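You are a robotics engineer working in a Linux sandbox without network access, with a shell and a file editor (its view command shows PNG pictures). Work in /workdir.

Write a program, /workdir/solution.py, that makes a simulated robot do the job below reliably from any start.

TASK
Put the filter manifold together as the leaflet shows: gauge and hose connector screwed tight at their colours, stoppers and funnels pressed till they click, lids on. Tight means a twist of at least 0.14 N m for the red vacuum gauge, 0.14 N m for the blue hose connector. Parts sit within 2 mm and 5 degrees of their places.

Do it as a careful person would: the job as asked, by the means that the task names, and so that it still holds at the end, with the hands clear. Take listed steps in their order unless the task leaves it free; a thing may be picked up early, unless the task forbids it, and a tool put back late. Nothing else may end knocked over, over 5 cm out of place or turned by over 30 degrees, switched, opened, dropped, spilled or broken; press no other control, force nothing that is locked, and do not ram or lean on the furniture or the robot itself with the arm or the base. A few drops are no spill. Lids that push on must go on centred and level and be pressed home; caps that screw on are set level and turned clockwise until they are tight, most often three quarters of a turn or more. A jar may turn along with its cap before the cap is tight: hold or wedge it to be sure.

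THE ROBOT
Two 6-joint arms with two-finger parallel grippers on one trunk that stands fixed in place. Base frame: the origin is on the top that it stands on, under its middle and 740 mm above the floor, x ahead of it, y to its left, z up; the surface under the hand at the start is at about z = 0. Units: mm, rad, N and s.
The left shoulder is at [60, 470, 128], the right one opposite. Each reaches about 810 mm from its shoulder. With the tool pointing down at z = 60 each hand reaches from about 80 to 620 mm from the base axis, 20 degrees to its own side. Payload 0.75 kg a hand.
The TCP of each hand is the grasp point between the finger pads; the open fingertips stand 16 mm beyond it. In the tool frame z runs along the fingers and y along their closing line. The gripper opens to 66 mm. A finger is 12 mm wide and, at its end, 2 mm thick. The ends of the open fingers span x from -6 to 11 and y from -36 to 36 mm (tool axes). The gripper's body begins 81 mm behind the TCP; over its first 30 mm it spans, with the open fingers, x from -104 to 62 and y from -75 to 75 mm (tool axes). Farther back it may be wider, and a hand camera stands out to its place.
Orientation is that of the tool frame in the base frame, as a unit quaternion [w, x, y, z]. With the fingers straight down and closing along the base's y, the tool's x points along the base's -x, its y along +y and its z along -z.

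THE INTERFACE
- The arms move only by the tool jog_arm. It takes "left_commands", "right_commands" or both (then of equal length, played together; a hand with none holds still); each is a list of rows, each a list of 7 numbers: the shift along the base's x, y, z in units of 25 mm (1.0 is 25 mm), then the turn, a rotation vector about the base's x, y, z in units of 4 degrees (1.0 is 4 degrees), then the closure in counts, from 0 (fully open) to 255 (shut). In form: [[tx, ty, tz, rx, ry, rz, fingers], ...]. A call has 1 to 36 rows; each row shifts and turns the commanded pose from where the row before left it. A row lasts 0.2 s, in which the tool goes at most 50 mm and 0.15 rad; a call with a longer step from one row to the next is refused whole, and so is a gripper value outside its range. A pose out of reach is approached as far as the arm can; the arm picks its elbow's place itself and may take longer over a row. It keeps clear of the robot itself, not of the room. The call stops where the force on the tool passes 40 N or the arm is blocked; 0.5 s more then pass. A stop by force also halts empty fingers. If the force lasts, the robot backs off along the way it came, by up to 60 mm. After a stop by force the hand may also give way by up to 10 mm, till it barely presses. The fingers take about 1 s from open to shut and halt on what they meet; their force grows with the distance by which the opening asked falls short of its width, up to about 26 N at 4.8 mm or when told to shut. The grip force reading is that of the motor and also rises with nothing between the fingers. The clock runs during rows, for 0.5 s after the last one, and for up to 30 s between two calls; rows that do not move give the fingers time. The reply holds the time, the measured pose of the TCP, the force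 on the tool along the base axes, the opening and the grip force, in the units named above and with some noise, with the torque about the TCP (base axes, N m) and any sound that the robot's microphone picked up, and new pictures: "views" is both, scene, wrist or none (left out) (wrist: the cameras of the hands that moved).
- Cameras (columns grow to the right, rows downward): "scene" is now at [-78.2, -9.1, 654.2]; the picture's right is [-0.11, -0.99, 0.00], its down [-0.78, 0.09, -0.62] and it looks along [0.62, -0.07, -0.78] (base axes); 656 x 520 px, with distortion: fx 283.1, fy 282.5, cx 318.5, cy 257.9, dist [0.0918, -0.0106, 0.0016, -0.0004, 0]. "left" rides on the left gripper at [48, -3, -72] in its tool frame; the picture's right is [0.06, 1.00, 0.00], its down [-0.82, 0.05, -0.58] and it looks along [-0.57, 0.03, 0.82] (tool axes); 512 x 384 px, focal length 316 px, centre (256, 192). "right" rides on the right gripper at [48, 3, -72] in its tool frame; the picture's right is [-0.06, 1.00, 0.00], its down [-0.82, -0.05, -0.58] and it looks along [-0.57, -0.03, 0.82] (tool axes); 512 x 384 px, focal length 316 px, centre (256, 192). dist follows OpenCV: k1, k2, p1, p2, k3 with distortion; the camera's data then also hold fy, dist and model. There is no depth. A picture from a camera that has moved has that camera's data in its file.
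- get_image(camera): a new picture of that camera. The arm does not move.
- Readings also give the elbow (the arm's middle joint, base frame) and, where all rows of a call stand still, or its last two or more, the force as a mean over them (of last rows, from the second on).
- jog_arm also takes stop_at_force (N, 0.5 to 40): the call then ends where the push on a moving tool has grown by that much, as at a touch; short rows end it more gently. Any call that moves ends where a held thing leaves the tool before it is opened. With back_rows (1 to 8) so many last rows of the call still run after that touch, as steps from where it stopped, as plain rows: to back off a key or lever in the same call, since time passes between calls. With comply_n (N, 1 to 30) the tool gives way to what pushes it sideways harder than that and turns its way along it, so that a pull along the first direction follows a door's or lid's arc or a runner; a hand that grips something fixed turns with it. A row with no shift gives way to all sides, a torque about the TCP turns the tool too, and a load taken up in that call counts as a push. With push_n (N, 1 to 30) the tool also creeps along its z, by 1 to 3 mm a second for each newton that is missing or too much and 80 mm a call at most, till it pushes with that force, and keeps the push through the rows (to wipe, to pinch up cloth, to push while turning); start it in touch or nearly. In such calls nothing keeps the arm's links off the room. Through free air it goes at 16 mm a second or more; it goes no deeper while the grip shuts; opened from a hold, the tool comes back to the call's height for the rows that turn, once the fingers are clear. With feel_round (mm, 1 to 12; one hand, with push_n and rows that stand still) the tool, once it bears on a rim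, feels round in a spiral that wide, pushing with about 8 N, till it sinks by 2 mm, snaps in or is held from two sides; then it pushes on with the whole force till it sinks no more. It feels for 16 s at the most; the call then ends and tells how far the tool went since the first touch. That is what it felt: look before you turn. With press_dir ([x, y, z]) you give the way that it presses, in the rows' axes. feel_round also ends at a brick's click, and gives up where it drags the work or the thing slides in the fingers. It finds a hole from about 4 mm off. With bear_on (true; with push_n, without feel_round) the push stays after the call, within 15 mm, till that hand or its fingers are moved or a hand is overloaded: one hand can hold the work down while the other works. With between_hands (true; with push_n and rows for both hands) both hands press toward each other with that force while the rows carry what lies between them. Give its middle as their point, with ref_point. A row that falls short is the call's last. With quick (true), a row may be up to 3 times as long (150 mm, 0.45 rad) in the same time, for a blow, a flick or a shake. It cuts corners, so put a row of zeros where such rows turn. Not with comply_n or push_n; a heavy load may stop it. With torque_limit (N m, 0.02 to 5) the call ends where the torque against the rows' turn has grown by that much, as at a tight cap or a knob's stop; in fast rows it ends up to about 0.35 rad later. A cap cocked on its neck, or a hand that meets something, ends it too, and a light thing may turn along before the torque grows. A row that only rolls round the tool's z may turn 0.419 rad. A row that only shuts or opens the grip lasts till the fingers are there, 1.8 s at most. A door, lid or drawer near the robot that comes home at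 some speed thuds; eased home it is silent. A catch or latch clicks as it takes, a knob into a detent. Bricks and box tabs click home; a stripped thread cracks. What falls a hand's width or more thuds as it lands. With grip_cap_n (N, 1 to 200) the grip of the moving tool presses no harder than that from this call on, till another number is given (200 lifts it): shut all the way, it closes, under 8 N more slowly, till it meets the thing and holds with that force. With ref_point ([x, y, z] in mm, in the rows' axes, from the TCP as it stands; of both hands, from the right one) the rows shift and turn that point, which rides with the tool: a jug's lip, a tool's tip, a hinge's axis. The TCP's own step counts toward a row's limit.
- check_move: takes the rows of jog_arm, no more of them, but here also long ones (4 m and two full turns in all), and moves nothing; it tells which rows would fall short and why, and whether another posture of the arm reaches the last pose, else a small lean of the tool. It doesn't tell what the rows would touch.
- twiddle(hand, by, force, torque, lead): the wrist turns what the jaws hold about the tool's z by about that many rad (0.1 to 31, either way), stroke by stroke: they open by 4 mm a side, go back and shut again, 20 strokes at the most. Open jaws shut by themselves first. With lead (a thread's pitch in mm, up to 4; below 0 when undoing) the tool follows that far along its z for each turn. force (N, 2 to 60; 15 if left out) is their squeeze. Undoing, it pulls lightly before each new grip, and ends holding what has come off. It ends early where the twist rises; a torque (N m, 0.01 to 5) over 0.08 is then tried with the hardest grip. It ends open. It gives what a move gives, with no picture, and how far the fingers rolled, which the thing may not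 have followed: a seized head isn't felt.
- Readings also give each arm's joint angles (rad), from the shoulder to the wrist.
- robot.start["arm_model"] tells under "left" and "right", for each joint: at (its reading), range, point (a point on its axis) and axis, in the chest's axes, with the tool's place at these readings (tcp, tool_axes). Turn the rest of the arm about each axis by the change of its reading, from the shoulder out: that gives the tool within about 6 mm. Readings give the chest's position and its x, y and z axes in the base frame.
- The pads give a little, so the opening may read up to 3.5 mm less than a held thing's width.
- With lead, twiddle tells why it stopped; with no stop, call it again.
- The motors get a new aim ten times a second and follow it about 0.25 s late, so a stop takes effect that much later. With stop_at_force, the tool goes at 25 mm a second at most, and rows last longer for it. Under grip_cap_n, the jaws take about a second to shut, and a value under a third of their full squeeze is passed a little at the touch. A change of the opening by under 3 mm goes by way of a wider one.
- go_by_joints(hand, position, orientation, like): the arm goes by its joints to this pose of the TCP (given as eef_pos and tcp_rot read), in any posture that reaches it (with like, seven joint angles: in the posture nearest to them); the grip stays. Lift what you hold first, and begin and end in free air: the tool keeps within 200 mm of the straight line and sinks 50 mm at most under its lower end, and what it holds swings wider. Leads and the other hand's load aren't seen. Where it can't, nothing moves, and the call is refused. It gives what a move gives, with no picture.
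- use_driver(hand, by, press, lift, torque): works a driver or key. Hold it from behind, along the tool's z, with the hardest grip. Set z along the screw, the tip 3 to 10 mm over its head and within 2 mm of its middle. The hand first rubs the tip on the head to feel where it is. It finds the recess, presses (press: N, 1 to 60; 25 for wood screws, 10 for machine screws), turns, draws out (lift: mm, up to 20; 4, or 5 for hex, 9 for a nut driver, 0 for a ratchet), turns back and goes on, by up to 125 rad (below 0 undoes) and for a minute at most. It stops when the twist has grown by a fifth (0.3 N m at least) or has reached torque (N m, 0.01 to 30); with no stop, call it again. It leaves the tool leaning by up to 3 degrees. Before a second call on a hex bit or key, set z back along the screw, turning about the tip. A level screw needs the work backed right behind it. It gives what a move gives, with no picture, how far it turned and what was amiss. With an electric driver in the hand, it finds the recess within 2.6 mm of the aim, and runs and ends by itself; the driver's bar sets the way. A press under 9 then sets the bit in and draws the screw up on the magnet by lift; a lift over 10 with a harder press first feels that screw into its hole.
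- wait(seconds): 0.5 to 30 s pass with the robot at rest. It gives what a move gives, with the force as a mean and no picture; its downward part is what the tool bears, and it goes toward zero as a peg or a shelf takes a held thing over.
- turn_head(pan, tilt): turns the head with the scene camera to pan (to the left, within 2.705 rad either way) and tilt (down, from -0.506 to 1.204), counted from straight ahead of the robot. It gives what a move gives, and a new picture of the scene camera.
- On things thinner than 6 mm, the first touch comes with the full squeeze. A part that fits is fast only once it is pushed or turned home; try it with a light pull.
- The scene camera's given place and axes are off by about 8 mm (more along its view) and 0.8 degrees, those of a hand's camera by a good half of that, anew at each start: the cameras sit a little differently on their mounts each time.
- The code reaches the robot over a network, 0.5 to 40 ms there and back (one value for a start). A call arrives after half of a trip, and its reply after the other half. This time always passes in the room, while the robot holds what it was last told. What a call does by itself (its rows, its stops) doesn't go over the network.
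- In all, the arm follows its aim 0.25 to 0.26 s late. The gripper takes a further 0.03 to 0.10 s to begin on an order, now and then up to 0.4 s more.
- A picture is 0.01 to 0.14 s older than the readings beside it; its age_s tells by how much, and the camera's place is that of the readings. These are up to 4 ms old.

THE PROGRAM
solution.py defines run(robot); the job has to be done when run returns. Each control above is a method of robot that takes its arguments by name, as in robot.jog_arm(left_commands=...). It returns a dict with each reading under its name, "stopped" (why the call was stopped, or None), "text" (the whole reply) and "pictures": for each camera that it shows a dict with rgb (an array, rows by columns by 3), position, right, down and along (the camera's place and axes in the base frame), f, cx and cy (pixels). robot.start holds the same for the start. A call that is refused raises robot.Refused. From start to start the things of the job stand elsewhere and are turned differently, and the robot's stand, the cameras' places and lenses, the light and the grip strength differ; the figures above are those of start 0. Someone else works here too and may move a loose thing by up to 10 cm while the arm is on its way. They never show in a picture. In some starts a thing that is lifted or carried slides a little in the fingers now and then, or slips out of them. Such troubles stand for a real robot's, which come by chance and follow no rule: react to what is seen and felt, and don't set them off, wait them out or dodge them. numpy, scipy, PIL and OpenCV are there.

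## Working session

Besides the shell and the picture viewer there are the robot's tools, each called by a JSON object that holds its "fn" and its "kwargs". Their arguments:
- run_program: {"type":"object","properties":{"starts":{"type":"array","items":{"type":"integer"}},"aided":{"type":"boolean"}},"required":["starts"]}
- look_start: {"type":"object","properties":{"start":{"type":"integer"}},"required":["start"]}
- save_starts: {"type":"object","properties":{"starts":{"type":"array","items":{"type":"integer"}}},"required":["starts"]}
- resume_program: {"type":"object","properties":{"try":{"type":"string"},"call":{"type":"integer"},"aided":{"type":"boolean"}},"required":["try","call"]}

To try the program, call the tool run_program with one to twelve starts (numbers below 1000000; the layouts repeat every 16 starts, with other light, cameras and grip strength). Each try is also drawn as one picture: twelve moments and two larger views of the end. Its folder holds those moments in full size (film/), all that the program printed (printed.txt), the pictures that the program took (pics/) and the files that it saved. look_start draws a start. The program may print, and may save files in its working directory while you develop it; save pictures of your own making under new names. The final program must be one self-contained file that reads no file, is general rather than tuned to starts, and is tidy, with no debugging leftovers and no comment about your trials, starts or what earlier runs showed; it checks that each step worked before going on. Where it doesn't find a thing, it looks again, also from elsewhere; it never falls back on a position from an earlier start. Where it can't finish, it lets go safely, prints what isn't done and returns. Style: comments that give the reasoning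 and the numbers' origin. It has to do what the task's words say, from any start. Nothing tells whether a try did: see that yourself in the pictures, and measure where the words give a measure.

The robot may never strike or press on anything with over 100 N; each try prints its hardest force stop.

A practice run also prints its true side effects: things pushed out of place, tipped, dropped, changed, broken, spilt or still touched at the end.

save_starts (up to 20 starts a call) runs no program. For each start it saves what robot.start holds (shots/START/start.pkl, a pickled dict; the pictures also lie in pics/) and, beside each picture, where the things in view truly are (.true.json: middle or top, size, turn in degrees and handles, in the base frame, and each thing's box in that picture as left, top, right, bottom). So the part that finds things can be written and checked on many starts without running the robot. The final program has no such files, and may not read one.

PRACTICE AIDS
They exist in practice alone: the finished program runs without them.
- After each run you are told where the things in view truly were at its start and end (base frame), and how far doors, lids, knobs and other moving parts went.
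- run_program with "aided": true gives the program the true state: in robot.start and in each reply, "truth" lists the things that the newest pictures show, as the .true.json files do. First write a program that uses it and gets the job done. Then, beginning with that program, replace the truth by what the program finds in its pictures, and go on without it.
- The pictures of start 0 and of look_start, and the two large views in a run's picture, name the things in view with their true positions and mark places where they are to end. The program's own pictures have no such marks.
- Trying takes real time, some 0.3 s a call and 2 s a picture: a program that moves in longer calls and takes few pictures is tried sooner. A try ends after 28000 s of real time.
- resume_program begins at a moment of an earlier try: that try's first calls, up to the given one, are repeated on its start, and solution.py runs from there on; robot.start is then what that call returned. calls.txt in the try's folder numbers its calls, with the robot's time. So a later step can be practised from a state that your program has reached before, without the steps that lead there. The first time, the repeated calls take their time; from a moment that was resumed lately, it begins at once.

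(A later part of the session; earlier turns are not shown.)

```bash
cd /workdir && cat dev/src/40_arm.py dev/src/50_plan.py
```

```text
# ---------------------------------------------------------------- the arms

# Link lengths, from robot.start["arm_model"]. The upper arm stands BEND off its joint's zero.
UPPER_ARM, BEND, FOREARM, HAND = 305.94, 0.1974, 300.0, 199.7
OPEN = 66.0
# Joint ranges with some room to spare. The wrist stays bent one way, clear of where its two rolls line up.
LOWEST = np.array([-2.9, -1.7, 0.15, -2.6, 0.3, -2.9])
HIGHEST = np.array([2.9, 1.15, 3.0, 2.6, 2.12, 2.9])
# Friction keeps a joint behind its command by about this, rising and falling; refined as the arm moves.
TRAIL = np.array([[2.5, 10, 3, 3, 2, 3], [-2.5, -10, -11, -2, -4, -3]]) * 1e-3
# Sag and friction of the shoulder grow with the weight's lever, here in lengths of the upper arm.
SAG = np.outer((-0.014, -0.030), (0, 1, 0, 0, 0, 0))
# The joints' stiffness in N mm per rad, from the lag and the force when the fingers press on the table.
STIFFNESS = np.array([60, 240, 230, 20, 85, 10]) * 1e3
# In a fine move these errors count alike: sideways, height, tilt, and roll, which round parts hardly mind.
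CARE = np.array([0.2, 0.2, 1.5, 0.01, 0.01, 0.06])
PADS = (TIP_X, 0, 10)                             # where the fingers hold things, in the tool frame


class Jolt(Exception):
    """A move did not run to its end."""


class Arm:
    """One arm: its true pose as far as it is known, and moves that allow for the joints' friction."""

    def __init__(self, robot, side, sounds):
        self.robot, self.side, self.sounds = robot, side, sounds
        self.sign = 1 if side == "left" else -1
        self.mirror = np.diag([1.0, -self.sign, 1, 1])       # the left arm mirrors the right one
        self.shoulder = np.array([60.0, 470 * self.sign, 128])
        # What the calibration finds: the joints' zero errors, the stand's pose, the camera's pose on the hand.
        self.offsets, self.stand = np.zeros(6), pose(self.shoulder)
        self.read(robot.start)
        self.mount = inv(self.read_pose) @ camera_pose(robot.start["pictures"][side])
        self.aim, self.heading, self.trail = self.q.copy(), np.zeros(6), TRAIL.copy()
        self.closure = 0

    def read(self, reply):
        self.reply = reply
        self.q = np.delete(reply[self.side + "_joint angles"], 2)        # the third reading is no joint
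        self.read_pose = pose(reply[self.side + "_eef_pos"], from_quaternion(reply[self.side + "_tcp_rot"]))
        self.width = reply[self.side + "_width"]
        self.sounds += str(reply.get("heard", "")).replace(",", " ").split()
        self.force = np.array(reply.get(self.side + "_mean force", reply[self.side + "_ft_force"]))
        self.twist = -self.read_pose[:3, 2] @ reply[self.side + "_torque"]      # against a clockwise turn

    def chain(self, q, stand):
        """The tool's pose, the joints' axes and a point on each axis."""
        waist = rot(0, 0, q[0])
        elbow = waist @ [np.sin(q[1] + BEND), 0, np.cos(q[1] + BEND)] * UPPER_ARM
        fore = waist @ rot(0, q[1] + q[2], 0)
        wrist = elbow + fore[:, 2] * FOREARM
        rolled = fore @ rot(0, 0, q[3])
        R = rolled @ rot(0, q[4], 0) @ rot(0, 0, q[5])
        axes = np.array([UP, waist[:, 1], waist[:, 1], fore[:, 2], rolled[:, 1], R[:, 2]])
        frame = stand @ self.mirror
        return (frame @ pose(wrist + R[:, 2] * HAND, R) @ self.mirror, -self.sign * axes @ frame[:3, :3].T,
                apply(frame, [0 * UP, 0 * UP, elbow, wrist, wrist, wrist]))

    def nominal(self, q):
        return self.chain(q, pose(self.shoulder))[0]

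    def true(self, q):
        return self.chain(q + self.offsets, self.stand)

    def tool(self):
        """The tool's true pose. The pose reading is finer than the joint readings, so it is the one corrected."""
        return self.true(self.q)[0] @ inv(self.nominal(self.q)) @ self.read_pose

    def jacobian(self, q, point):
        _, axes, points = self.true(q)
        return np.c_[cross(axes, point - points), axes].T

    def solve(self, T):
        """The joint readings at which the tool truly has this pose, or None."""
        T = self.mirror @ inv(self.stand) @ T @ self.mirror
        wrist = T[:3, 3] - T[:3, 2] * HAND
        d = norm(wrist)
        if not 170 < d < UPPER_ARM + FOREARM - 6:
            return None
        slope = np.arctan2(norm(wrist[:2]), wrist[2])
        upper = slope - np.arccos((UPPER_ARM ** 2 + d * d - FOREARM ** 2) / (2 * UPPER_ARM * d)) - BEND
        fore = slope + np.arccos((FOREARM ** 2 + d * d - UPPER_ARM ** 2) / (2 * FOREARM * d))
        waist = np.arctan2(wrist[1], wrist[0])
        W = rot(0, -fore, 0) @ rot(0, 0, -waist) @ T[:3, :3]
        q = np.array([waist, upper, fore - upper, np.arctan2(W[1, 2], W[0, 2]), np.arccos(W[2, 2].clip(-1, 1)),
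                      np.arctan2(W[2, 1], -W[2, 0])]) - self.offsets
        return q if (q > LOWEST).all() and (q < HIGHEST).all() else None

    def line(self, A, B):
        """Joint readings along the straight way from pose A to pose B, or None."""
        d = gap(B, A)
        count = int(max(norm(d[:3]) / 20, norm(d[3:]) / 0.1)) + 1
        qs = [self.solve(nudge(A, d * (k + 1) / count)) for k in range(count)]
        if all(q is not None for q in qs) and abs(np.diff(qs, axis=0)).max(initial=0) < 0.5:
            return qs

    def send(self, aims, speed=40.0, rest=0, **options):
        """Commands these joint values in turn, at up to `speed` mm a row, and rests for some rows."""
        rows = []
        for aim in aims:
            for count in itertools.count(1):
                poses = [self.nominal(q) for q in np.linspace(self.aim, aim, count + 1)]
                steps = [gap(B, A) for A, B in zip(poses, poses[1:])]
                if all(norm(d[:3]) <= speed and norm(d[3:]) <= 0.14 for d in steps):
                    break
            rows += [[*map(float, np.r_[d[:3] / 25, d[3:] / rad(4)]), self.closure] for d in steps]
            self.aim = np.array(aim)
        rows += [[0] * 6 + [self.closure]] * rest
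        while rows:
            extra = {name: value for name, value in options.items() if name != "views" or len(rows) <= 36}
            self.read(self.robot.jog_arm(**{self.side + "_commands": rows[:36]}, **extra))
            rows = rows[36:]
            if self.reply["stopped"] or "out of reach" in self.reply["text"]:
                self.aim, self.heading = self.q.copy(), np.zeros(6)      # the robot now commands what it measures
                raise Jolt(self.reply["stopped"] or "out of reach")

    def trails(self, q):
        return self.trail + SAG * (np.sin([q[1] + BEND, q[1] + q[2], q[1] + q[2] + q[4]]) @ (1, 0.55, 0.2))

    def move(self, qs, **options):
        """Goes through these joint readings. A joint that turns round or goes far is led by its trail."""
        lead, last, turned, aims = self.aim - self.q, self.q, self.q, []
        for q in qs:
            way = np.sign(q - last) * (abs(q - last) > 5e-4)             # less is within the readings' step
            reverses = (way != 0) & (way != self.heading)
            turned, self.heading = np.where(reverses, last, turned), np.where(reverses, way, self.heading)
            lead = np.where(reverses | (abs(q - turned) > 0.03), np.where(self.heading > 0, *self.trails(q)), lead)
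            last = np.where(way != 0, q, last)
            aims.append(last + lead)
        self.send(aims, **options)
        if "torque_limit" not in options:         # a hand that turns something is held back by more than friction
            for row, expected, way in zip(self.trail, self.trails(self.q), (1, -1)):
                ran = (self.heading == way) & ((self.q - turned) * way > 0.02)
                row += 0.25 * ran * (self.aim - self.q - expected).clip(-0.01, 0.01)

    def glide(self, T, **options):
        qs = self.line(self.tool(), T)
        if qs is None:
            raise Jolt("no straight way")
        self.move(qs, **options)

    def miss(self, T, point):
        """What a point of the tool lacks of pose T, and how it follows the joints."""
        tool = self.tool()
        return gap(T @ pose(point), tool @ pose(point)), self.jacobian(self.q, apply(tool, point))

    def creep(self, T, point=PADS, **options):
        """A fine move toward pose T, in which one point of the tool matters most.

        The shoulder sticks over 15 mm at the tool when it turns round, and the elbow over 5 mm. So
        they rather stand still, and the wrist takes up the error with a slight tilt.
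        """
        miss, J = self.miss(T, point)
        miss, J = miss / CARE, J / CARE[:, None]
        steps = [np.linalg.lstsq(J * (1, a, b, 1, 1, 1), miss, rcond=None)[0] for a in (1, 0) for b in (1, 0)]
        step = min(steps, key=lambda d: norm(J @ d - miss) ** 2 + (d * self.heading < -5e-4) @ (0, 3, 2, 0, 0, 0))
        self.move([self.q + step], **{"speed": 8, "rest": 1, **options})

    def lean(self, T, force, point=PADS, **options):
        """Presses straight down by so much harder, and steers sideways toward pose T so as not to bend the work.

        A command that merely lies deeper would push sideways as well, since the joints give unequally.
        """
        miss, J = self.miss(T, point)
        steer = np.linalg.solve(J, miss * (0.6, 0.6, 0, 0.4, 0.4, 0))
        self.send([self.aim + steer - force * J[2] / STIFFNESS], **{"speed": 5, "rest": 2, **options})

    def anchor(self):
        """Rows only shift the command; this sets it outright, so that it is known. For free air."""
        aim = self.q + self.trails(self.q).mean(0)
        T = self.nominal(aim)
        self.read(self.robot.go_by_joints(hand=self.side, position=T[:3, 3].tolist(), orientation=to_quaternion(T[:3, :3]),
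                                          like=np.insert(self.q, 2, 0).tolist()))
        self.aim, self.heading = aim, np.zeros(6)

    def spread(self, opening):
        """Sets the opening that the next rows ask for."""
        self.closure = int(round(255 * (1 - min(opening, OPEN) / OPEN)))

    def grip(self, opening):
        self.spread(opening)
        self.send([], rest=3)
        self.send([], rest=1)                     # the gripper may be up to half a second late

    def view(self):
        """What the hand's camera shows now, with the fingers blanked out."""
        if self.side not in (self.reply.get("pictures") or {}):
            self.read(self.robot.get_image(camera=self.side))
        tool = self.tool()
        view = View(self.reply["pictures"][self.side], tool @ self.mount)
        view.hidden = view.shadow(moved(fingers(self.width), tool), 5)
        return view


# ---------------------------------------------------------------- calibration

class Calibration:
    """A Kalman filter over the errors of both arms and the head camera, and over the manifold's pose.

    Each arm has 18 numbers: joint zeros, camera mount and stand. Then come six for the head camera
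    and six for the manifold, which serves as the calibration target.
    """
    FIRST = dict(left=0, right=18)
    HEAD, PLACE = np.s_[36:42], np.s_[42:48]
    FLAT = np.array([1, 1, 0.02, 0.02, 0.02, 1])                 # the manifold stands flat on the table

    def __init__(self, arms):
        self.arms, self.head, self.manifold = arms, pose(), None
        arm = [.025, .01, .01, .05, .025, .04] + [5, 5, 6] + [.01] * 3 + [1, 1, 2.5, .006, .006, .001]
        self.cov = np.diag(np.array(arm * 2 + [8, 8, 12] + [.014] * 3 + [1] * 6) ** 2)

    def put_manifold(self, T, shift, turn):
        self.manifold = flattened(T)
        self.cov[self.PLACE], self.cov[:, self.PLACE] = 0, 0
        self.unsettle(shift, turn)

    def unsettle(self, shift, turn):
        """The manifold is light, so it may have slid whenever it was touched."""
        self.cov[self.PLACE, self.PLACE] += doubt(shift * self.FLAT[:3], turn * self.FLAT[3:])

    def effect(self, view, point, arm=None, rides=False):
        """How each error seems to move a thing at `point`, which stands still or rides with the hand."""
        J = np.zeros((6, 48))
        camera = -lever(point - view.pose[:3, 3])
        if arm is None:
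            J[:, self.HEAD] = camera @ np.kron(np.eye(2), (view.pose @ inv(self.head))[:3, :3])
            return J
        i = self.FIRST[arm.side]
        J[:, i + 6:i + 12] = camera @ np.kron(np.eye(2), arm.tool()[:3, :3])
        if not rides:
            J[:, i:i + 6], J[:, i + 12:i + 18] = -arm.jacobian(arm.q, point), -lever(point - arm.shoulder)
        return J

    def measure(self, view, model, T, J, noise, least, hidden=None):
        """Fits a model that is expected at T and, if the fit is good, learns from where it shows."""
        cov = J @ self.cov @ J.T
        cov = cov + np.diag(cov.diagonal()) * 0.05 ** 2 + noise      # J itself is off by some 5 %
        fit = view.fit(model, T, cov, hidden)
        if fit.quality < least:
            return None
        gain = self.cov @ J.T @ np.linalg.inv(cov)
        d = gain @ gap(fit.pose, T)
        self.cov = self.cov - gain @ (cov - fit.cov) @ gain.T
        for arm in self.arms:
            joints, mount, stand = d[self.FIRST[arm.side]:][:18].reshape(3, 6)
            arm.offsets, arm.mount, arm.stand = arm.offsets + joints, nudge(arm.mount, mount), nudge(arm.stand, stand)
        self.head = nudge(self.head, d[self.HEAD])
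        if self.manifold is not None:
            self.manifold = nudge(self.manifold, d[self.PLACE])
        return fit

    def see_fingers(self, arm):
        view, tool = arm.view(), arm.tool()
        bows = view.shadow(moved(fingers(arm.width)[1::2], tool), 12)        # only the wedges are exact
        return self.measure(view, fingers(arm.width)[::2], tool, self.effect(view, tool[:3, 3], arm, True),
                            doubt(0.2, 0.003), 0.85, bows)

    def see_manifold(self, view, model, arm=None):
        """Returns the manifold's pose as it seems from this view, which is what counts for a hand near by."""
        J = self.effect(view, self.manifold[:3, 3], arm)
        J[:, self.PLACE] = np.eye(6)
        # What no calibration explains: 0.5 mm and 0.15 degrees at the hand.
        noise = doubt(0.5, 0.003, view.pose[:3, 3] - self.manifold[:3, 3])
        return self.measure(view, model, self.manifold, J, noise, 0.5)


# ---------------------------------------------------------------- room and reach

DOWN = np.diag([-1.0, 1, -1])                     # the tool's axes with the fingers straight down
# Balls (x, y, z, radius) that hold a finger, and the hand with its camera and housing.
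FINGER_BALLS = np.array([(0, 1, 15, .6), (4.6, 1, 15, .6), (9.2, 1, 15, .6), (0, 3.5, 6, 3), (9, 3.5, 6, 3),
                         (-2, 6, -4, 4.5), (9, 6, -4, 4.5), (-5, 10, -17, 7), (10, 10, -17, 7), (-11, 15, -36, 11),
                         (13, 15, -36, 11), (-13, 17, -56, 14), (18, 17, -54, 14)])
HAND_BALLS = np.array([(x, y, -99, 20) for x in (-11, 11) for y in (-60, -30, 0, 30, 60)]
                      + [(52, 0, -82, 15), (35, 0, -85, 9), (-84, 0, -120, 33), (-50, 0, -125, 20),
                         (0, 0, -130, 34), (0, 0, -165, 40), (0, 0, -200, 45)])


def levelled(T):
    """The same pose of a round thing, turned about its axis so that its y axis is level."""
    y = unit(cross(UP, T[:3, 2] + 1e-6))
    return pose(T[:3, 3], np.c_[cross(y, T[:3, 2]), y, T[:3, 2]])


def hand_axes(turn, tilt):
    """The tool's axes with the fingers tilted from straight down toward the compass direction `turn`."""
    return rot(0, 0, turn) @ rot(0, -tilt, 0) @ DOWN


def hold(kind, turn, tilt):
    """The tool's pose in the frame of a part that it grips."""
    R, grip = hand_axes(turn, tilt), grip_of(kind, tilt)
    return pose(grip.height * UP - R @ (TIP_X, 0, TIP_Z - grip.depth), R)


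def wrench_hold(kind, turn, tilt):
    """A deeper grip for screwing, with the part on the axis of the wrist's roll, so that the arm can stand still."""
    R = hand_axes(turn, tilt)
    return pose(THREADED[kind] * UP - R @ (0, 0, TIP_Z - 6), R)


def backed(T, distance):
    return T @ pose(-distance * UP)


def cylinders(T, bulk):
    """Rows of (middle, axis, radius, half length)."""
    return [np.r_[apply(T, (a + b) / 2 * UP), T[:3, 2], r, (b - a) / 2] for r, a, b in bulk]


def distances(points, solids):
    """From each point to the nearest of these cylinders; below zero inside one."""
    d = points[:, None] - solids[:, :3]
    along = (d * solids[:, 3:6]).sum(2)
    out = np.sqrt(np.maximum((d * d).sum(2) - along ** 2, 0)) - solids[:, 6]
    along = abs(along) - solids[:, 7]
    return (np.hypot(out.clip(0), along.clip(0)) + np.maximum(out, along).clip(max=0)).min(1)


def balls(arm, q, opening):
    """Rows of (middle, radius) that hold the fingers, the hand and the forearm in a posture."""
    T, _, joints = arm.true(q)
    finger = FINGER_BALLS + (0, opening / 2, 0, 0)
    hand = np.r_[finger, finger * (1, -1, 1, 1), HAND_BALLS]
    return np.r_[np.c_[apply(T, hand[:, :3]), hand[:, 3]], np.c_[np.linspace(joints[3], joints[2], 6)[1:4], [35] * 3]]


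def strain(q):
    """How awkward a posture is: a stretched arm sags, and a straight or far-rolled wrist has no room to correct."""
    def over(x):
        return max(x, 0) ** 2
    return (over((0.95 - q[2]) / 0.3) + over((q[2] - 2.7) / 0.2) + over((0.65 - q[4]) / 0.2) + over((q[4] - 1.9) / 0.15)
            + over((abs(q[5]) - 2.4) / 0.3) + 0.6 * q[3] ** 2 + 0.03 * q[5] ** 2)


def best_of(options, penalty):
    """Of (cost, item) pairs, the one with the least cost plus penalty. Penalties are slow, so few are reckoned."""
    best = (np.inf, None)
    for cost, item in sorted(options, key=lambda o: o[0]):
        if cost >= best[0]:
            break
        best = min(best, (cost + penalty(item), item), key=lambda o: o[0])
    return best


def crowding(room, enough=8.0, least=1.5):
    return np.inf if room < least else 6 * (max(enough - room, 0) / (enough - least)) ** 2
```

```bash
cd /workdir && cat dev/src/60_bench.py
```

```text
# ---------------------------------------------------------------- the bench

class Trouble(Exception):
    """A step did not work, and is worth another try."""


class Failure(Exception):
    """The job can't be finished."""


GLANCES = ((0, 0.85), (0.4, 0.8), (-0.4, 0.8), (0, 1.1))          # the head's pan and tilt; the first shows all
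TALLEST = 90                                      # of the loose things: a funnel that leans on a tray's edge


class Bench:
    """What is known of the table, and the means to get about over it and look."""

    def __init__(self, robot):
        self.robot = robot
        self.sounds = []                          # what the microphone has picked up
        self.arms = [Arm(robot, side, self.sounds) for side in ("left", "right")]
        self.calibration = Calibration(self.arms)
        self.loose, self.fitted, self.load = [], {}, None
        self.busy = None                          # the arm that is out of its parking place
        self.other_hand = []                      # the solids of a hand that offers a part to the busy one
        self.goal, self.shunned = None, []        # the latest (arm, posture) gone to, and those that led to trouble
        self.searches, self.duds = 0, []          # duds: the tints and places of clues that led to nothing sure
        self.board = None
        self.bare = np.zeros(TABLE.shape[:2])     # how far the bare table extends round each place
        self.furniture = cylinders(pose(), [(3000, -100, 0), (60, 0, 40), (30, 0, 700)])     # table, head's pole
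        for arm in self.arms:                     # the robot keeps its hands some 25 mm off its own shoulders
            self.furniture += cylinders(pose(arm.shoulder * (1, 1, 0)), [(105, 0, 25), (65 + 23, 0, 160)])

    # ---- getting about

    def solids(self, *but):
        rows, M = self.furniture + self.other_hand, self.calibration.manifold
        if M is not None:
            for x, radius, top in [(x, 18, 75) for x in CUP_X] + [(-PORT_X, 11, 62), (PORT_X, 11, 62)]:
                rows += cylinders(M @ pose((x, 0, 0)), [(radius, 30, top)])
            along = M @ pose(R=rot(0, np.pi / 2, 0))
            rows += cylinders(shifted(along, 30 * UP), [(12.5, -150, 150)])
            rows += cylinders(shifted(along, -10 * UP), [(63, -161, -152), (63, 152, 161)])
        for part, T in [(p, p.pose) for p in self.loose] + [(p, M @ p.pose) for p in self.fitted.values()]:
            if part not in but:
                rows += cylinders(T, KINDS[part.kind].bulk)
        return np.array(rows)

    def clearance(self, arm, q, opening, solids, load=None):
        """The least distance from the hand, the forearm and the load (a part in the tool frame) to the solids."""
        rows = balls(arm, q, opening)
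        # Holders and hoses aren't modelled. They are up to 31 mm high, and only the fingers may go among them.
        body = rows[2 * len(FINGER_BALLS):]
        cells = ((body[:, :2] - TABLE[0, 0, :2]) / CELL).astype(int).clip(0, np.array(self.bare.shape) - 1)
        overhead = body[:, 2] - body[:, 3] - np.where(self.bare[tuple(cells.T)] > body[:, 3] + 15, 5, 31)
        if load is not None:
            rim = apply(arm.true(q)[0] @ load.pose, SHAPES[load.kind].points[::3])
            rows = np.r_[rows, np.c_[rim, np.zeros(len(rim))]]
        return min((distances(rows[:, :3], solids) - rows[:, 3]).min(), overhead.min())

    def effort(self, arm, qs):
        """The cost of working in these postures. After a trouble, some other way is preferred."""
        return max(map(strain, qs)) + 3 * sum(a is arm and abs(qs - q).max(1).min() < 0.2 for a, q in self.shunned)

    def raised(self, arm, q, height):
        """The posture q lifted to a height, and drawn in toward the shoulder as far as reach demands."""
        T = arm.true(q)[0]
        inward = unit((arm.shoulder - T[:3, 3]) * (1, 1, 0))
        for pull in (0, 20, 45, 80, 120, -30, -70):
            up = arm.solve(shifted(T, max(height - T[2, 3], 0) * UP + pull * inward))
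            if up is not None and abs(up - q).max() < 1.2:
                return up
        return q

    def travel(self, arm, q, **options):
        """Goes to a posture by the lowest way that keeps clear of everything known."""
        if q is None:
            raise Trouble("a place is out of reach")
        if self.busy not in (None, arm):
            self.park(self.busy)
        self.busy, self.goal = arm, (arm, q)
        solids = self.solids()

        def room(posture):
            return self.clearance(arm, posture, arm.width, solids, self.load)
        # Under way the arm sags and cuts corners, hence 22 mm; at either end it may be as near as it has to.
        ends = [(arm.true(end)[0][:3, 3], room(end) - 1) for end in (arm.q, q)]
        # A long way leads over anything that may have been put there meanwhile.
        hanging = max(TIP_Z, self.load.pose[2, 3] if self.load else 0)
        lowest = (TALLEST + 20 + hanging) * (norm((ends[0][0] - ends[1][0])[:2]) > 110)
        best = (-np.inf, None)
        heights = [lowest] + [h for h in (90, 130, 170, 210, 260, 310) if h > lowest]
        for folded, height in itertools.product((False, True), heights):
            corners = [arm.q, self.raised(arm, arm.q, height), self.raised(arm, q, height), q]
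            if folded:                            # stretched out, the arm may swing too near the head's pole
                corners[2:2] = [np.r_[c[0], self.parking(arm)[1:5], c[5]] for c in corners[1:3]]
            way = [p for a, b in zip(corners, corners[1:]) if abs(b - a).max() > 1e-6
                   for p in np.linspace(a, b, int(max(abs(b - a) / (.06, .06, .09, .12, .12, .13))) + 2)[1:]] or [q]
            spare = min(room(p) - min(22, *[r + 0.3 * norm(arm.true(p)[0][:3, 3] - end) for end, r in ends])
                        for p in way)
            best = max(best, (spare, way), key=lambda b: b[0])
            if spare >= 0:
                break
        note("  travel", arm.side, "folded" * folded + " height %.0f spare %.0f" % (height, best[0]))
        arm.move(best[1], **options)

    def parking(self, arm):
        """Folded away to its own side, out of the head camera's view and the other arm's way."""
        turn = arm.sign * rad(35)
        return arm.solve(pose(arm.shoulder + rot(0, 0, turn) @ (290, 0, 100), hand_axes(turn, 0)))

    def park(self, arm):
        self.busy = arm
        self.travel(arm, self.parking(arm))
        self.busy = None

    def nearest_arm(self, point):
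        return min(self.arms, key=lambda arm: norm(arm.shoulder - point) - 80 * (arm is self.busy))

    def look_from(self, arm, point, distance, turn=0, tilt=0):
        """Moves the camera to see a point between the fingers, as near to this turn and tilt (degrees) as it can."""
        sight = apply(arm.mount, distance * unit(np.array([0, -0.15, 1])))
        options, solids = [], self.solids()
        for a, b in itertools.product(range(-120, 121, 20), range(-30, 51, 10)):
            R = hand_axes(bearing(point - arm.shoulder) + rad(a), rad(b))
            q = arm.solve(pose(point - R @ sight, R))
            if q is not None:
                options.append((self.effort(arm, [q]) + ((a - turn) / 28) ** 2 + ((b - tilt) / 12) ** 2, q))

        def penalty(q):
            line = np.linspace(point, apply(arm.true(q)[0], arm.mount[:3, 3]), 11)[3:]
            room = self.clearance(arm, q, arm.width, np.r_[solids, cylinders(pose(), [(3000, 0, TALLEST)])], self.load)
            return crowding(room, 30, 15) + 6 * ramp(distances(line, solids).min(), 18, 0)
        q = best_of(options, penalty)[1]
        if q is None:
            return None
        if self.load is None:
            arm.spread(OPEN)
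        self.travel(arm, q, rest=2, views="wrist")
        return arm.view()

    def head_view(self, pan, tilt):
        if self.busy:
            self.park(self.busy)
        picture = self.robot.turn_head(pan=pan, tilt=tilt)["pictures"]["scene"]
        view = View(picture, camera_pose(picture) @ self.calibration.head)
        if (pan, tilt) == GLANCES[0]:
            wood = disc_mean(from_above(view, tints(view)["wood"], 0), 6) > 0.5
            self.bare = cv2.distanceTransform(np.pad(wood, 1).astype(np.uint8), cv2.DIST_L2, 5)[1:-1, 1:-1] * CELL
        return view

    # ---- measuring

    def assembly(self, but=None):
        return MANIFOLD + [s for part in self.fitted.values() if part is not but for s in part.model()]

    def screened(self, arm, but=None, manifold=True):
        """The hand camera's view, told what may stand in the way of the thing looked for."""
        view = arm.view()
        view.screens = [s for p in self.loose if p is not but for s in p.model()]
        if manifold:
            view.screens += moved(self.assembly(but), self.calibration.manifold)
        if self.load is not None:
            view.hidden |= view.shadow(self.load.model(arm.tool() @ self.load.pose), 4)
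        return view

    def see_manifold(self, arm, but=None):
        """The manifold's pose as it seems from here, which is what counts for this hand; None if it doesn't show."""
        view = self.screened(arm, manifold=False)
        if but is not None:
            view.screens += moved(but.model(), self.calibration.manifold)
        note("VIEW", view, arm.side, "manifold", self.calibration.manifold, self.assembly(but) and list(self.fitted))
        fit = self.calibration.see_manifold(view, self.assembly(but), arm)
        note("  manifold", fit and "q %.2f n %d" % fit[2:], fit and gap(fit.pose, self.calibration.manifold) * DEG,
             self.calibration.manifold[:2, 3])
        # The fit was made from the camera's pose as it was known before this picture.
        return None if fit is None else arm.tool() @ arm.mount @ inv(view.pose) @ fit.pose

    def see_part(self, arm, part, shift, turn):
        """Refines a loose part's pose, which may be off by so much."""
        view = self.screened(arm, part)
        fit = view.fit(part.model(pose()), part.pose, part.cov + part.doubt(shift, turn))
        note("  part", part.kind, "q %.2f n %d" % fit[2:], "colour %.2f" % colouring(view, part.kind, fit.pose),
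             gap(fit.pose, part.pose) * DEG, "at", fit.pose[:3, 3])
        if credit(view, part.kind, fit) < 0.4:
            return False
        part.pose, part.cov = fit.pose, fit.cov
        return True

    def see_load(self, arm):
        """Measures how the part sits in the fingers. It can slide and swing along them, but hardly across."""
        view, tool, load = arm.view(), arm.tool(), self.load
        turned = np.kron(np.eye(2), tool[:3, :3])
        fits = [view.fit(load.model(pose()), tool @ load.pose,
                         turned @ load.doubt(k * np.array([1.5, .6, 1.5]), k * np.array([.03, .06, .03])) @ turned.T)
                for k in (1, 3)]
        fit = fits[fits[1].quality > fits[0].quality + 0.05]       # a big slide has to be plain to see
        note("  load", ["%.2f" % f.quality for f in fits], "mid", Part(load.kind, inv(tool) @ fit.pose).middle(),
             "slid", Part(load.kind, inv(tool) @ fit.pose).middle() - load.middle(), "axis",
             (inv(tool) @ fit.pose)[:3, 2] * 57.3, "w", arm.width)
        if fit.quality < 0.37:
            return False
        load.pose = inv(tool) @ fit.pose
        return True

    # ---- getting to know the room

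    def find(self, finder, name):
        for glance in GLANCES:
            view = self.head_view(*glance)
            fit = finder(view)
            note("find", name, fit and (fit.quality, fit.pose[:3, 3]))
            if fit and fit.quality > 0.52:
                return view, fit.pose
        raise Trouble("the %s is not to be seen" % name)

    def calibrate(self, arm):
        """Pictures of the manifold from different sides show the joints' zero errors and the camera's mount.

        Returns the evidence that the ports' colours are the way round that the model has them.
        """
        fingers_seen = manifold_seen = evidence = 0
        for along, distance, turn, tilt in ((0, 300, 0, 0), (-70, 250, 70, 10), (70, 250, -70, 10), (0, 230, 0, 35),
                                            (-90, 220, -30, -15), (90, 220, 30, -15), (0, 260, 40, 25)):
            if self.look_from(arm, apply(self.calibration.manifold, (along, 0, 40)), distance, turn, tilt):
                if fingers_seen < 2:
                    fingers_seen += bool(self.calibration.see_fingers(arm))
                M = self.see_manifold(arm)
                if M is not None:
                    manifold_seen += 1
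                    view = arm.view()
                    for side in (-1, 1):
                        port = view.shadow([(PORT, M @ pose((side * PORT_X, 0, 0)))]) & ~view.hidden
                        evidence += side * (tints(view)["blue"] - tints(view)["red"])[port].sum()
        note("calibrated", arm.side, fingers_seen, manifold_seen, evidence, arm.offsets * 1e3)
        if manifold_seen < 4:
            raise Trouble("the manifold does not show in the %s hand's camera" % arm.side)
        return evidence

    def survey(self):
        """Finds the manifold and the furniture, and calibrates the cameras and the arms."""
        view, M = self.find(find_manifold, "manifold")
        self.calibration.put_manifold(M, 25, 0.05)
        self.calibration.see_manifold(view, MANIFOLD)
        self.board = board = flattened(self.find(find_board, "leaflet")[1])
        # Thick rollers stand for the board, with 10 mm to spare. The wall is at least 190 mm behind its foot.
        for along in range(0, 301, 50):
            self.furniture += cylinders(board @ BOARD[0][1] @ pose((90, 0, along), rot(np.pi / 2, 0, 0)),
                                        [(100, -222, 222)])
        self.furniture += cylinders(board @ pose(R=rot(0, np.pi / 2, 0)), [(3000, 190, 1000)])
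        evidence = sum(self.calibrate(arm) for arm in self.arms)
        if abs(evidence) < 100:                   # a port's band covers some 200 pixels in each picture
            raise Trouble("the ports' colours do not show")
        if evidence < 0:
            self.calibration.manifold = self.calibration.manifold @ pose(R=rot(0, 0, np.pi))

    def find_manifold_again(self):
        """For when it has been moved. It can't have turned far, so its ends are still known."""
        def finder(view):
            poses = [self.calibration.manifold @ pose(R=rot(0, 0, turn)) for turn in rad(np.arange(-48, 49, 4))]
            fits = [view.fit(self.assembly(), T, doubt((6, 6, 2), (0.005, 0.005, 0.04)))
                    for T in view.likeliest(self.assembly(), poses, 130, 4)]
            return max(fits, key=lambda fit: fit.quality, default=None)
        self.calibration.put_manifold(self.find(finder, "manifold")[1], 5, 0.02)
        middle = apply(self.calibration.manifold, 60 * UP)
        for turn in (-40, 40):
            arm = self.nearest_arm(middle)
            if self.look_from(arm, middle, 300, turn, 10):
                self.see_manifold(arm)

    # ---- finding the loose parts

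    def lacking(self):
        """The kinds of which some part is not accounted for."""
        known = [part.kind for part in (*self.loose, *self.fitted.values(), self.load) if part]
        return [kind for kind in KINDS if known.count(kind) < len(SEATS[kind])]

    def explained(self, view):
        known = moved(self.assembly(), self.calibration.manifold) + [s for p in self.loose for s in p.model()]
        ahead = [(solid, T) for solid, T in known if (T[:3, 3] - view.pose[:3, 3]) @ view.pose[:3, 2] > 60]
        return view.hidden | view.shadow(ahead, 2)

    def clues(self, view, handicap=0.0):
        """Patches of the parts' colours that nothing known accounts for, as (rank, tint, place, view)."""
        free, leaflet, clues = ~self.explained(view), view.shadow(moved(BOARD, self.board), 6), []
        for tint, patch in PATCHES.items():
            for score, place in spots(view, tints(view)[tint] * free, *patch):
                if tint == "white":               # so are the gauge's dial and the leaflet, hence these come last
                    score -= 9 + 0.5 * view.at(leaflet, view.project(place[None]))[0]
                else:                             # so are the hoses' sleeves, which lie far out
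                    score -= norm(place - self.calibration.manifold[:3, 3]) / 700
                if distances(place[None], np.array(self.furniture))[0] > 3:
                    clues.append((score - handicap, tint, place, view))
        return clues

    def overviews(self):
        """The head sees the whole table; the hands see behind what stands on it."""
        yield self.head_view(*GLANCES[0])
        for arm, (reach, turn) in itertools.product(self.arms, ((520, 75), (520, 35), (250, 60), (250, 0), (520, -5))):
            view = self.look_from(arm, arm.shoulder * (1, 1, 0) + rot(0, 0, -arm.sign * rad(turn)) @ (reach, 0, 20), 340)
            if view:
                yield view
        for glance in GLANCES[1:]:
            yield self.head_view(*glance)

    def examine(self, kinds, tint, place):
        """Looks at a clue from two sides, other ones in each search, and notes the part that is there."""
        arm, views = self.nearest_arm(place), []
        for turn in ((-35, 35), (0, 70), (-70, 0))[self.searches % 3]:
            if self.look_from(arm, place, 215, turn, 5):
                views.append(self.screened(arm))
                note("VIEW", views[-1], arm.side, "examine", kinds, place, views[-1].screens)
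        if views:
            pair = views[0], views[-1]
            score, part = max((identify(pair, kind, place) for kind in kinds), key=lambda s: s[0])
            if part and norm((part.middle() - place)[:2]) > 22:      # the right pose may have been out of range
                score, part = max((score, part), identify(pair, part.kind, part.middle()), key=lambda s: s[0])
            note("examine", kinds, place, "score %.2f" % score,
                 part and (part.kind, part.pose[:3, 3].round(), round(np.degrees(angle(part.pose[:3, 2], UP)))))
            # Parts score from 0.55 up, other things up to 0.45.
            if score > 0.48 and all(norm(part.middle() - other.middle()) > 15 for other in self.loose):
                self.loose.append(part)
            if score < 0.6:
                self.duds.append((tint, place))
        return views

    def search(self, wanted):
        """Looks for all parts that are not accounted for, from more and more places till a wanted one is known."""
        for second_round in (False, True):
            for overview in self.overviews():
                clues, examined = self.clues(overview), [] if second_round else self.duds.copy()
                while clues:
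                    clues.sort(key=lambda clue: clue[0] + 0.35 * (self.nearest_arm(clue[2]) is self.busy))
                    _, tint, place, view = clues.pop()
                    kinds = [kind for kind in self.lacking()       # a lid that lies on its knob shows only steel
                             if KINDS[kind].marks[0][0] == tint or (kind, tint) == ("lid", "white")]
                    if (kinds and all(t != tint or norm(p - place) > 25 for t, p in examined)
                            and not view.at(self.explained(view), view.project(place[None]))[0]):
                        examined.append((tint, place))
                        for closer in self.examine(kinds, tint, place):
                            clues += [clue for clue in self.clues(closer, 0.7) if norm(clue[2] - place) < 70]
                self.searches += 1
                if any(part.kind == wanted for part in self.loose):
                    return
        raise Failure("no %s is to be found" % wanted)
```

```bash
cd /workdir && sed -n 1,290p dev/src/70_job.py
```

```text
# ---------------------------------------------------------------- the job

TURNS = rad(np.arange(0, 360, 15))
# Tilts of the fingers against a part's axis: to stand it up, to lay it down, and to take it by its bottom.
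TILTS, ACROSS, UNDER = (rad(np.r_[t, -t[t % 180 > 0]]) for t in np.split(np.arange(0, 181, 10), [8, 13]))
TIGHT, FIRM = 0.14, 0.25                          # N m: as asked, and as aimed for; at 0.5 the manifold would slide
LATCH_PUSH = 24                                   # N as read, at which pressing for a click ends; a latch takes 2 to 7

Move = namedtuple("Move", "arm part tilt")


class Job(Bench):
    def __init__(self, robot):
        super().__init__(robot)
        self.latched = dict.fromkeys(CUP_X + (-PORT_X, PORT_X), 0)
        self.tight = set()
        self.todo = [(kind, x) for kind in KINDS for x in SEATS[kind]]
        self.strayed = False                       # whether a part may have gone somewhere unseen

    # ---- choosing

    def best_posture(self, arm, options, opening, solids, enough, least):
        """Of (item, the tool's poses for it), the least cost and its item."""
        costs = []
        for item, poses in options:
            qs = list(itertools.takewhile(lambda q: q is not None, map(arm.solve, poses)))
            if len(qs) == len(poses) and np.ptp(qs, axis=0).max() < 0.6:
                costs.append((self.effort(arm, qs), (item, qs)))
        cost, best = best_of(costs, lambda option: crowding(
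            min(self.clearance(arm, q, min(opening, OPEN), solids) for q in option[1]), enough, least))
        return cost, best and best[0]

    def pick_options(self, arm, part, tilt):
        """The least cost of gripping a loose part with this tilt, and the tool's pose for it in the part's frame."""
        lowest = apply(part.pose, SHAPES[part.kind].points)[:, 2].min()
        tray = cylinders(pose(part.middle() * (1, 1, 0)), [(80, -9, min(lowest, 6))])
        poses = [levelled(part.pose) @ hold(part.kind, turn, tilt) for turn in TURNS]
        options = [(inv(part.pose) @ T, (T, backed(T, 45), shifted(T, 30 * UP))) for T in poses]
        least = -3 if lowest > 45 else 1.5        # on the manifold the fingertips may have to rest on a rim
        return self.best_posture(arm, options, grip_of(part.kind, tilt).width + 14, np.r_[self.solids(part), tray],
                                 8, least)

    def place_options(self, arm, load, seat, *but):
        """The least cost of bringing a load down onto a seat, and the seat turned about its axis to suit."""
        seats = [seat @ pose(R=rot(0, 0, turn)) for turn in TURNS]
        options = [(S, (T, shifted(T, (KINDS[load.kind].entry + 40) * UP), backed(T, 40)))
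                   for S, T in zip(seats, seats @ inv(load.pose))]
        return self.best_posture(arm, options, grip_of(load.kind, load.tilt()).width + 12, self.solids(*but), 6, -3)

    def placings(self, kind, seat, tilts, *but):
        """(cost, arm, tilt) of the ways to set a part down. A slanted hand reaches farther but is less sure."""
        return [(self.place_options(arm, Part(kind, inv(hold(kind, 0, tilt))), seat, *but)[0]
                 + ((abs(tilt) - angle(seat[:3, 2], UP)) / 0.35) ** 2, arm, tilt) for arm in self.arms for tilt in tilts]

    def best_move(self, parts, placings):
        """The cheapest way to take up one of these parts for one of these placings."""
        return best_of([(cost, Move(arm, part, tilt)) for cost, arm, tilt in placings for part in parts],
                       lambda move: self.pick_options(*move)[0])

    def free_places(self):
        """A few places on the bare table, as near to both arms as may be."""
        self.head_view(*GLANCES[0])
        bare = TABLE[::5, ::5][self.bare[::5, ::5] > 45]
        bare = bare[distances(bare + 25 * UP, self.solids()[1:]) > 70]
        places = []
        for place in sorted(bare, key=lambda p: max(norm(p - arm.shoulder) for arm in self.arms)):
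            if len(places) < 6 and all(norm(place - other) > 85 for other in places):
                places.append(place)
        return places

    def plan(self, parts, seat):
        """The next move, and where on the table it ends if the part had better be gripped anew on its way."""
        kind = parts[0].kind
        placings = self.placings(kind, seat, TILTS, *parts)
        best = (*self.best_move(parts, placings), None)
        note("plan direct %.1f" % best[0], best[1] and (best[1].arm.side, best[1].part.pose[:3, 3].round(), round(np.degrees(best[1].tilt))))
        overturned = [part for part in parts if angle(part.pose[:3, 2], UP) > OVERTURNED]
        if best[0] > 7 and overturned != parts:
            places = self.free_places()
            # Upright; or else lying the right way round for an arm to stand it up. Each has its toll.
            rests = [(lying(kind, place, 0, 0), TILTS, 3) for place in places]
            rests += [(lying(kind, place, rad(lean), turn), ACROSS, 6) for place in places for turn in TURNS[::3]
                      for lean in KINDS[kind].leans[:1] if best[0] > 12]
            onward = [(toll + self.best_move([Part(kind, rest)], placings)[0], rest, tilts) for rest, tilts, toll in rests]
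            for later, rest, tilts in sorted(onward, key=lambda way: way[0]):
                if later < best[0] - 0.5:
                    cost, move = self.best_move(parts, self.placings(kind, rest, tilts, *parts))
                    note("plan by", rest[:3, 3], "%.1f + %.1f" % (cost, later), move and (move.arm.side, round(np.degrees(move.tilt))))
                    best = min(best, (cost + later, move, rest), key=lambda b: b[0])
        if best[1] is None and KINDS[kind].bottom:
            grips = [((np.pi - abs(tilt)) ** 2, arm, tilt) for arm in self.arms for tilt in UNDER]
            best = (*self.best_move(parts, grips), None)
        if best[1] is None:
            self.loose.remove(parts[0])           # it may have been seen wrongly
            raise Trouble("no way to grip a %s" % kind)
        return best[1:]

    # ---- handling

    def close_in(self, arm, T):
        """Takes the open hand the last 18 mm along its fingers. It never backs up, which would unsettle the joints."""
        for distance in (9, 4, 0.5):
            if (inv(arm.tool()) @ T)[2, 3] > distance + 0.7:
                arm.creep(backed(T, distance))
        note("  closed in", gap(T, arm.tool()) * DEG, arm.force)

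    def holds(self, arm, width):
        return -6 < arm.width - width < 3         # the pads give by up to 3.5 mm

    def pick(self, arm, part, tilt):
        grip, width = self.pick_options(arm, part, tilt)[1], grip_of(part.kind, tilt).width
        note("pick", part.kind, arm.side, "tilt %.0f" % np.degrees(tilt))
        if grip is None:
            raise Trouble("no way to grip the %s" % part.kind)
        arm.spread(width + 14)
        self.travel(arm, arm.solve(backed(part.pose @ grip, 45)), rest=2, views="wrist")
        seen = self.see_part(arm, part, 2, 0.03)
        if seen:
            arm.glide(backed(part.pose @ grip, 18), speed=20, rest=2, views="wrist")
            seen = self.see_part(arm, part, 1, 0.015)
        self.loose.remove(part)                   # from here on it is either in the hand or must be found again
        if not seen:
            raise Trouble("the %s is not where it was" % part.kind)
        self.close_in(arm, part.pose @ grip)
        arm.grip(0)
        note("  gripped", arm.width)
        if not self.holds(arm, width):
            raise Trouble("the fingers missed the %s" % part.kind)
        self.load = Part(part.kind, inv(grip))

    def lift(self, arm):
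        arm.glide(shifted(arm.tool(), 30 * UP), speed=12, rest=2, views="wrist")
        self.see_load(arm)

    def offer(self, giver, q):
        """Notes a hand that holds its load out for the other one as an obstacle, and returns the load as a part."""
        self.other_hand = [np.r_[ball[:3], UP, ball[3], ball[3]] for ball in balls(giver, q, giver.width)]
        part = Part(self.load.kind, giver.true(q)[0] @ self.load.pose)
        part.cov = part.doubt(3, 0.02)            # as far as the two arms' calibrations may differ
        return part

    def turn_over(self, giver, seat):
        """Passes a load that is held by its bottom to the other hand, high over the table and top first."""
        taker, load, solids = self.arms[giver is self.arms[0]], self.load, self.solids()
        _, _, tilt = min(self.placings(load.kind, seat, TILTS[abs(TILTS) < 0.6]),
                         key=lambda way: (way[1] is not taker, way[0]))
        options = []
        for x, y, turn, lean, spin in itertools.product((230, 330), (-100, 0, 100), (60, 90, 120), (60, 90), TURNS[::2]):
            R = rot(0, 0, taker.sign * rad(turn)) @ rot(0, rad(lean), 0) @ rot(0, 0, spin)
            qs = [giver.solve(backed(pose((x, y, 310), R) @ inv(load.pose), back)) for back in (0, 60)]
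            if all(q is not None for q in qs):
                options.append((self.effort(giver, qs), qs[0]))
        q = best_of(options, lambda q: self.pick_options(taker, self.offer(giver, q), tilt)[0]
                    + crowding(self.clearance(giver, q, giver.width, solids, load), 30, 20))[1]
        self.other_hand = []
        self.travel(giver, q, rest=2, views="wrist")
        self.see_load(giver)
        part = self.offer(giver, giver.q)
        self.loose, self.load, self.busy = self.loose + [part], None, None
        try:
            self.pick(taker, part, tilt)
        except (Trouble, Jolt):
            self.withdraw(taker, park=True)
            self.loose, self.load, self.busy = [p for p in self.loose if p is not part], load, giver
            raise
        finally:
            self.other_hand = []
        load = self.load
        self.withdraw(giver, park=True)
        self.load, self.busy = load, taker

    def lower(self, arm, seat, entry, push, floor, clicked=lambda: False):
        """Lowers the load in short steps onto a seat, with which it must be lined up from `entry` mm above.

        It ends at the height `floor`, at a click, or when the force reading has grown to `push`. Returns the height.
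        """
        T, point, guided = seat @ inv(self.load.pose), self.load.pose[:3, 3], False
        idle = 4.5                                # what friction alone reads on the way down; more in some postures
        for _ in range(45):
            miss = arm.miss(T, point)[0]
            height = -miss[2]
            if height > entry + 3:
                idle = max(idle, min(arm.force[2], 9))
            force = arm.force[2] - idle + 4.5
            note("    lower", -miss * DEG, arm.force, self.sounds)
            # A step errs by about 1 mm, which is more than some seats allow. So it waits for a good one.
            astray = norm(miss[:2]) > 1.1 and entry - 1.5 < height < entry + 6
            if clicked() or height < floor and not astray or force > (push if height < entry - 3 else min(push + 2, 13)):
                break
            if force > 6.5:
                if height < entry - 3 and not guided:
                    # The seat knows best by now; steering against it would lever the stopper out of its latch.
                    T, guided = shifted(arm.tool(), -height * UP), True
                arm.lean(T, 0.5 if astray else 3.5, point)
            else:
                step = np.clip((height - entry) / 4, 0.2, 1) if astray else np.clip((height - entry - 3) / 2, 2.5, 7)
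                arm.creep(shifted(T, max(height - step, floor - 1) * UP), point)
        # Easing off a little keeps the hand from springing down when it opens; pulling would undo a latch.
        if force > 10:
            arm.lean(arm.tool(), 0.7 * (7 - force), point)
            note("    ease", -arm.miss(T, point)[0] * DEG, arm.force, self.sounds)
        return height

    def withdraw(self, arm, park=False):
        """Lets go, and backs off along the fingers."""
        self.load = None
        arm.grip(arm.width + 14)
        arm.glide(backed(arm.tool(), 60 if park else 40), speed=12)
        if park:
            self.park(arm)

    def put_down(self, arm, rest):
        """Sets the load down on the table."""
        kind, rest = self.load.kind, self.place_options(arm, self.load, rest)[1]
        if rest is None:
            raise Trouble("no way to put the %s down" % kind)
        self.travel(arm, arm.solve(shifted(rest @ inv(self.load.pose), 35 * UP)), rest=2, views="wrist")
        self.see_load(arm)
        arm.glide(shifted(rest @ inv(self.load.pose), 16 * UP), speed=10, rest=2)
        self.lower(arm, rest, 2, 7, -3)
        part = Part(kind, arm.tool() @ self.load.pose)
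        part.cov = part.doubt(2, 0.03)
        self.loose.append(part)
        self.withdraw(arm)

    def set_aside(self):
        arm = self.busy
        places = self.free_places()
        if not places:
            raise Trouble("no room on the table")
        rests = [lying(self.load.kind, place, np.pi * (self.load.tilt() > OVERTURNED), 0) for place in places]
        self.put_down(arm, min(rests, key=lambda rest: self.place_options(arm, self.load, rest)[0]))

    def seat(self, kind, x):
        return pose((x, 0, KINDS[kind].seat))

    def is_over(self, T, kind, x, within, above):
        """Whether a pose in the base frame is this near to a seat's axis, and no higher above the seat than this."""
        off = (inv(self.calibration.manifold @ self.seat(kind, x)) @ T)[:3, 3]
        return norm(off[:2]) < within and -10 < off[2] < above

    def clicks(self, x):
        """How many latches hold in the stack at x. Each snaps as it takes, and pops if it lets go."""
        self.latched[x] += self.sounds.count("snap") - self.sounds.count("pop")
        self.sounds.clear()
        return self.latched[x]

    def line_up(self, arm, x):
        """Brings the load over its seat, measuring both on the way. Returns the seat as it seems from there."""
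        kind = self.load.kind
        seat = self.place_options(arm, self.load, self.calibration.manifold @ self.seat(kind, x))[1]
        seat = inv(self.calibration.manifold) @ seat

        def above(M, height):
            return shifted(M @ seat @ inv(self.load.pose), (KINDS[kind].entry + height) * UP)
        self.travel(arm, arm.solve(above(self.calibration.manifold, 38)), rest=2, views="wrist")
        seen = self.see_load(arm)
        M = self.see_manifold(arm)
        if M is None:
            # A big load hides the manifold; from beside it, it shows if it is still there.
            over = above(self.calibration.manifold, 60)
            inward = unit((arm.shoulder - over[:3, 3]) * (1, 1, 0))
            qs = [arm.solve(shifted(over @ pose((0, side, 0)), pull * inward)) for pull in (10, 60) for side in (-70, 70)]
            for q in qs:
                if M is None and q is not None and self.clearance(arm, q, arm.width, self.solids(), self.load) > 12:
                    self.travel(arm, q, rest=2, views="wrist")
                    M = self.see_manifold(arm)
            if M is None:
                self.find_manifold_again()
                M = self.calibration.manifold
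            self.travel(arm, arm.solve(above(M, 38)), rest=2, views="wrist")
            self.see_load(arm)
        arm.glide(above(M, 20), speed=10, rest=2, views="wrist")
        if not (self.see_load(arm) or seen):
            raise Trouble("the %s does not show in the fingers" % kind)
        closer = self.see_manifold(arm)
        return (M if closer is None else closer) @ seat

    def insert(self, arm, x):
        """Presses the load into its seat and lets go."""
        kind, held = self.load.kind, arm.tool() @ self.load.pose
        k = KINDS[kind]
        inside = self.is_over(held, kind, x, 2.2, k.entry - 1.5) and angle(held[:3, 2], UP) < rad(4)
        if inside:                                # it only needs pressing home
            seat = pose(np.r_[held[:2, 3], k.seat], held[:3, :3])
        else:
            if self.is_over(held, kind, x, 30, k.entry + 10):
                self.lift(arm)
            seat = self.line_up(arm, x)
        wants_click = self.clicks(x) < k.latches
```

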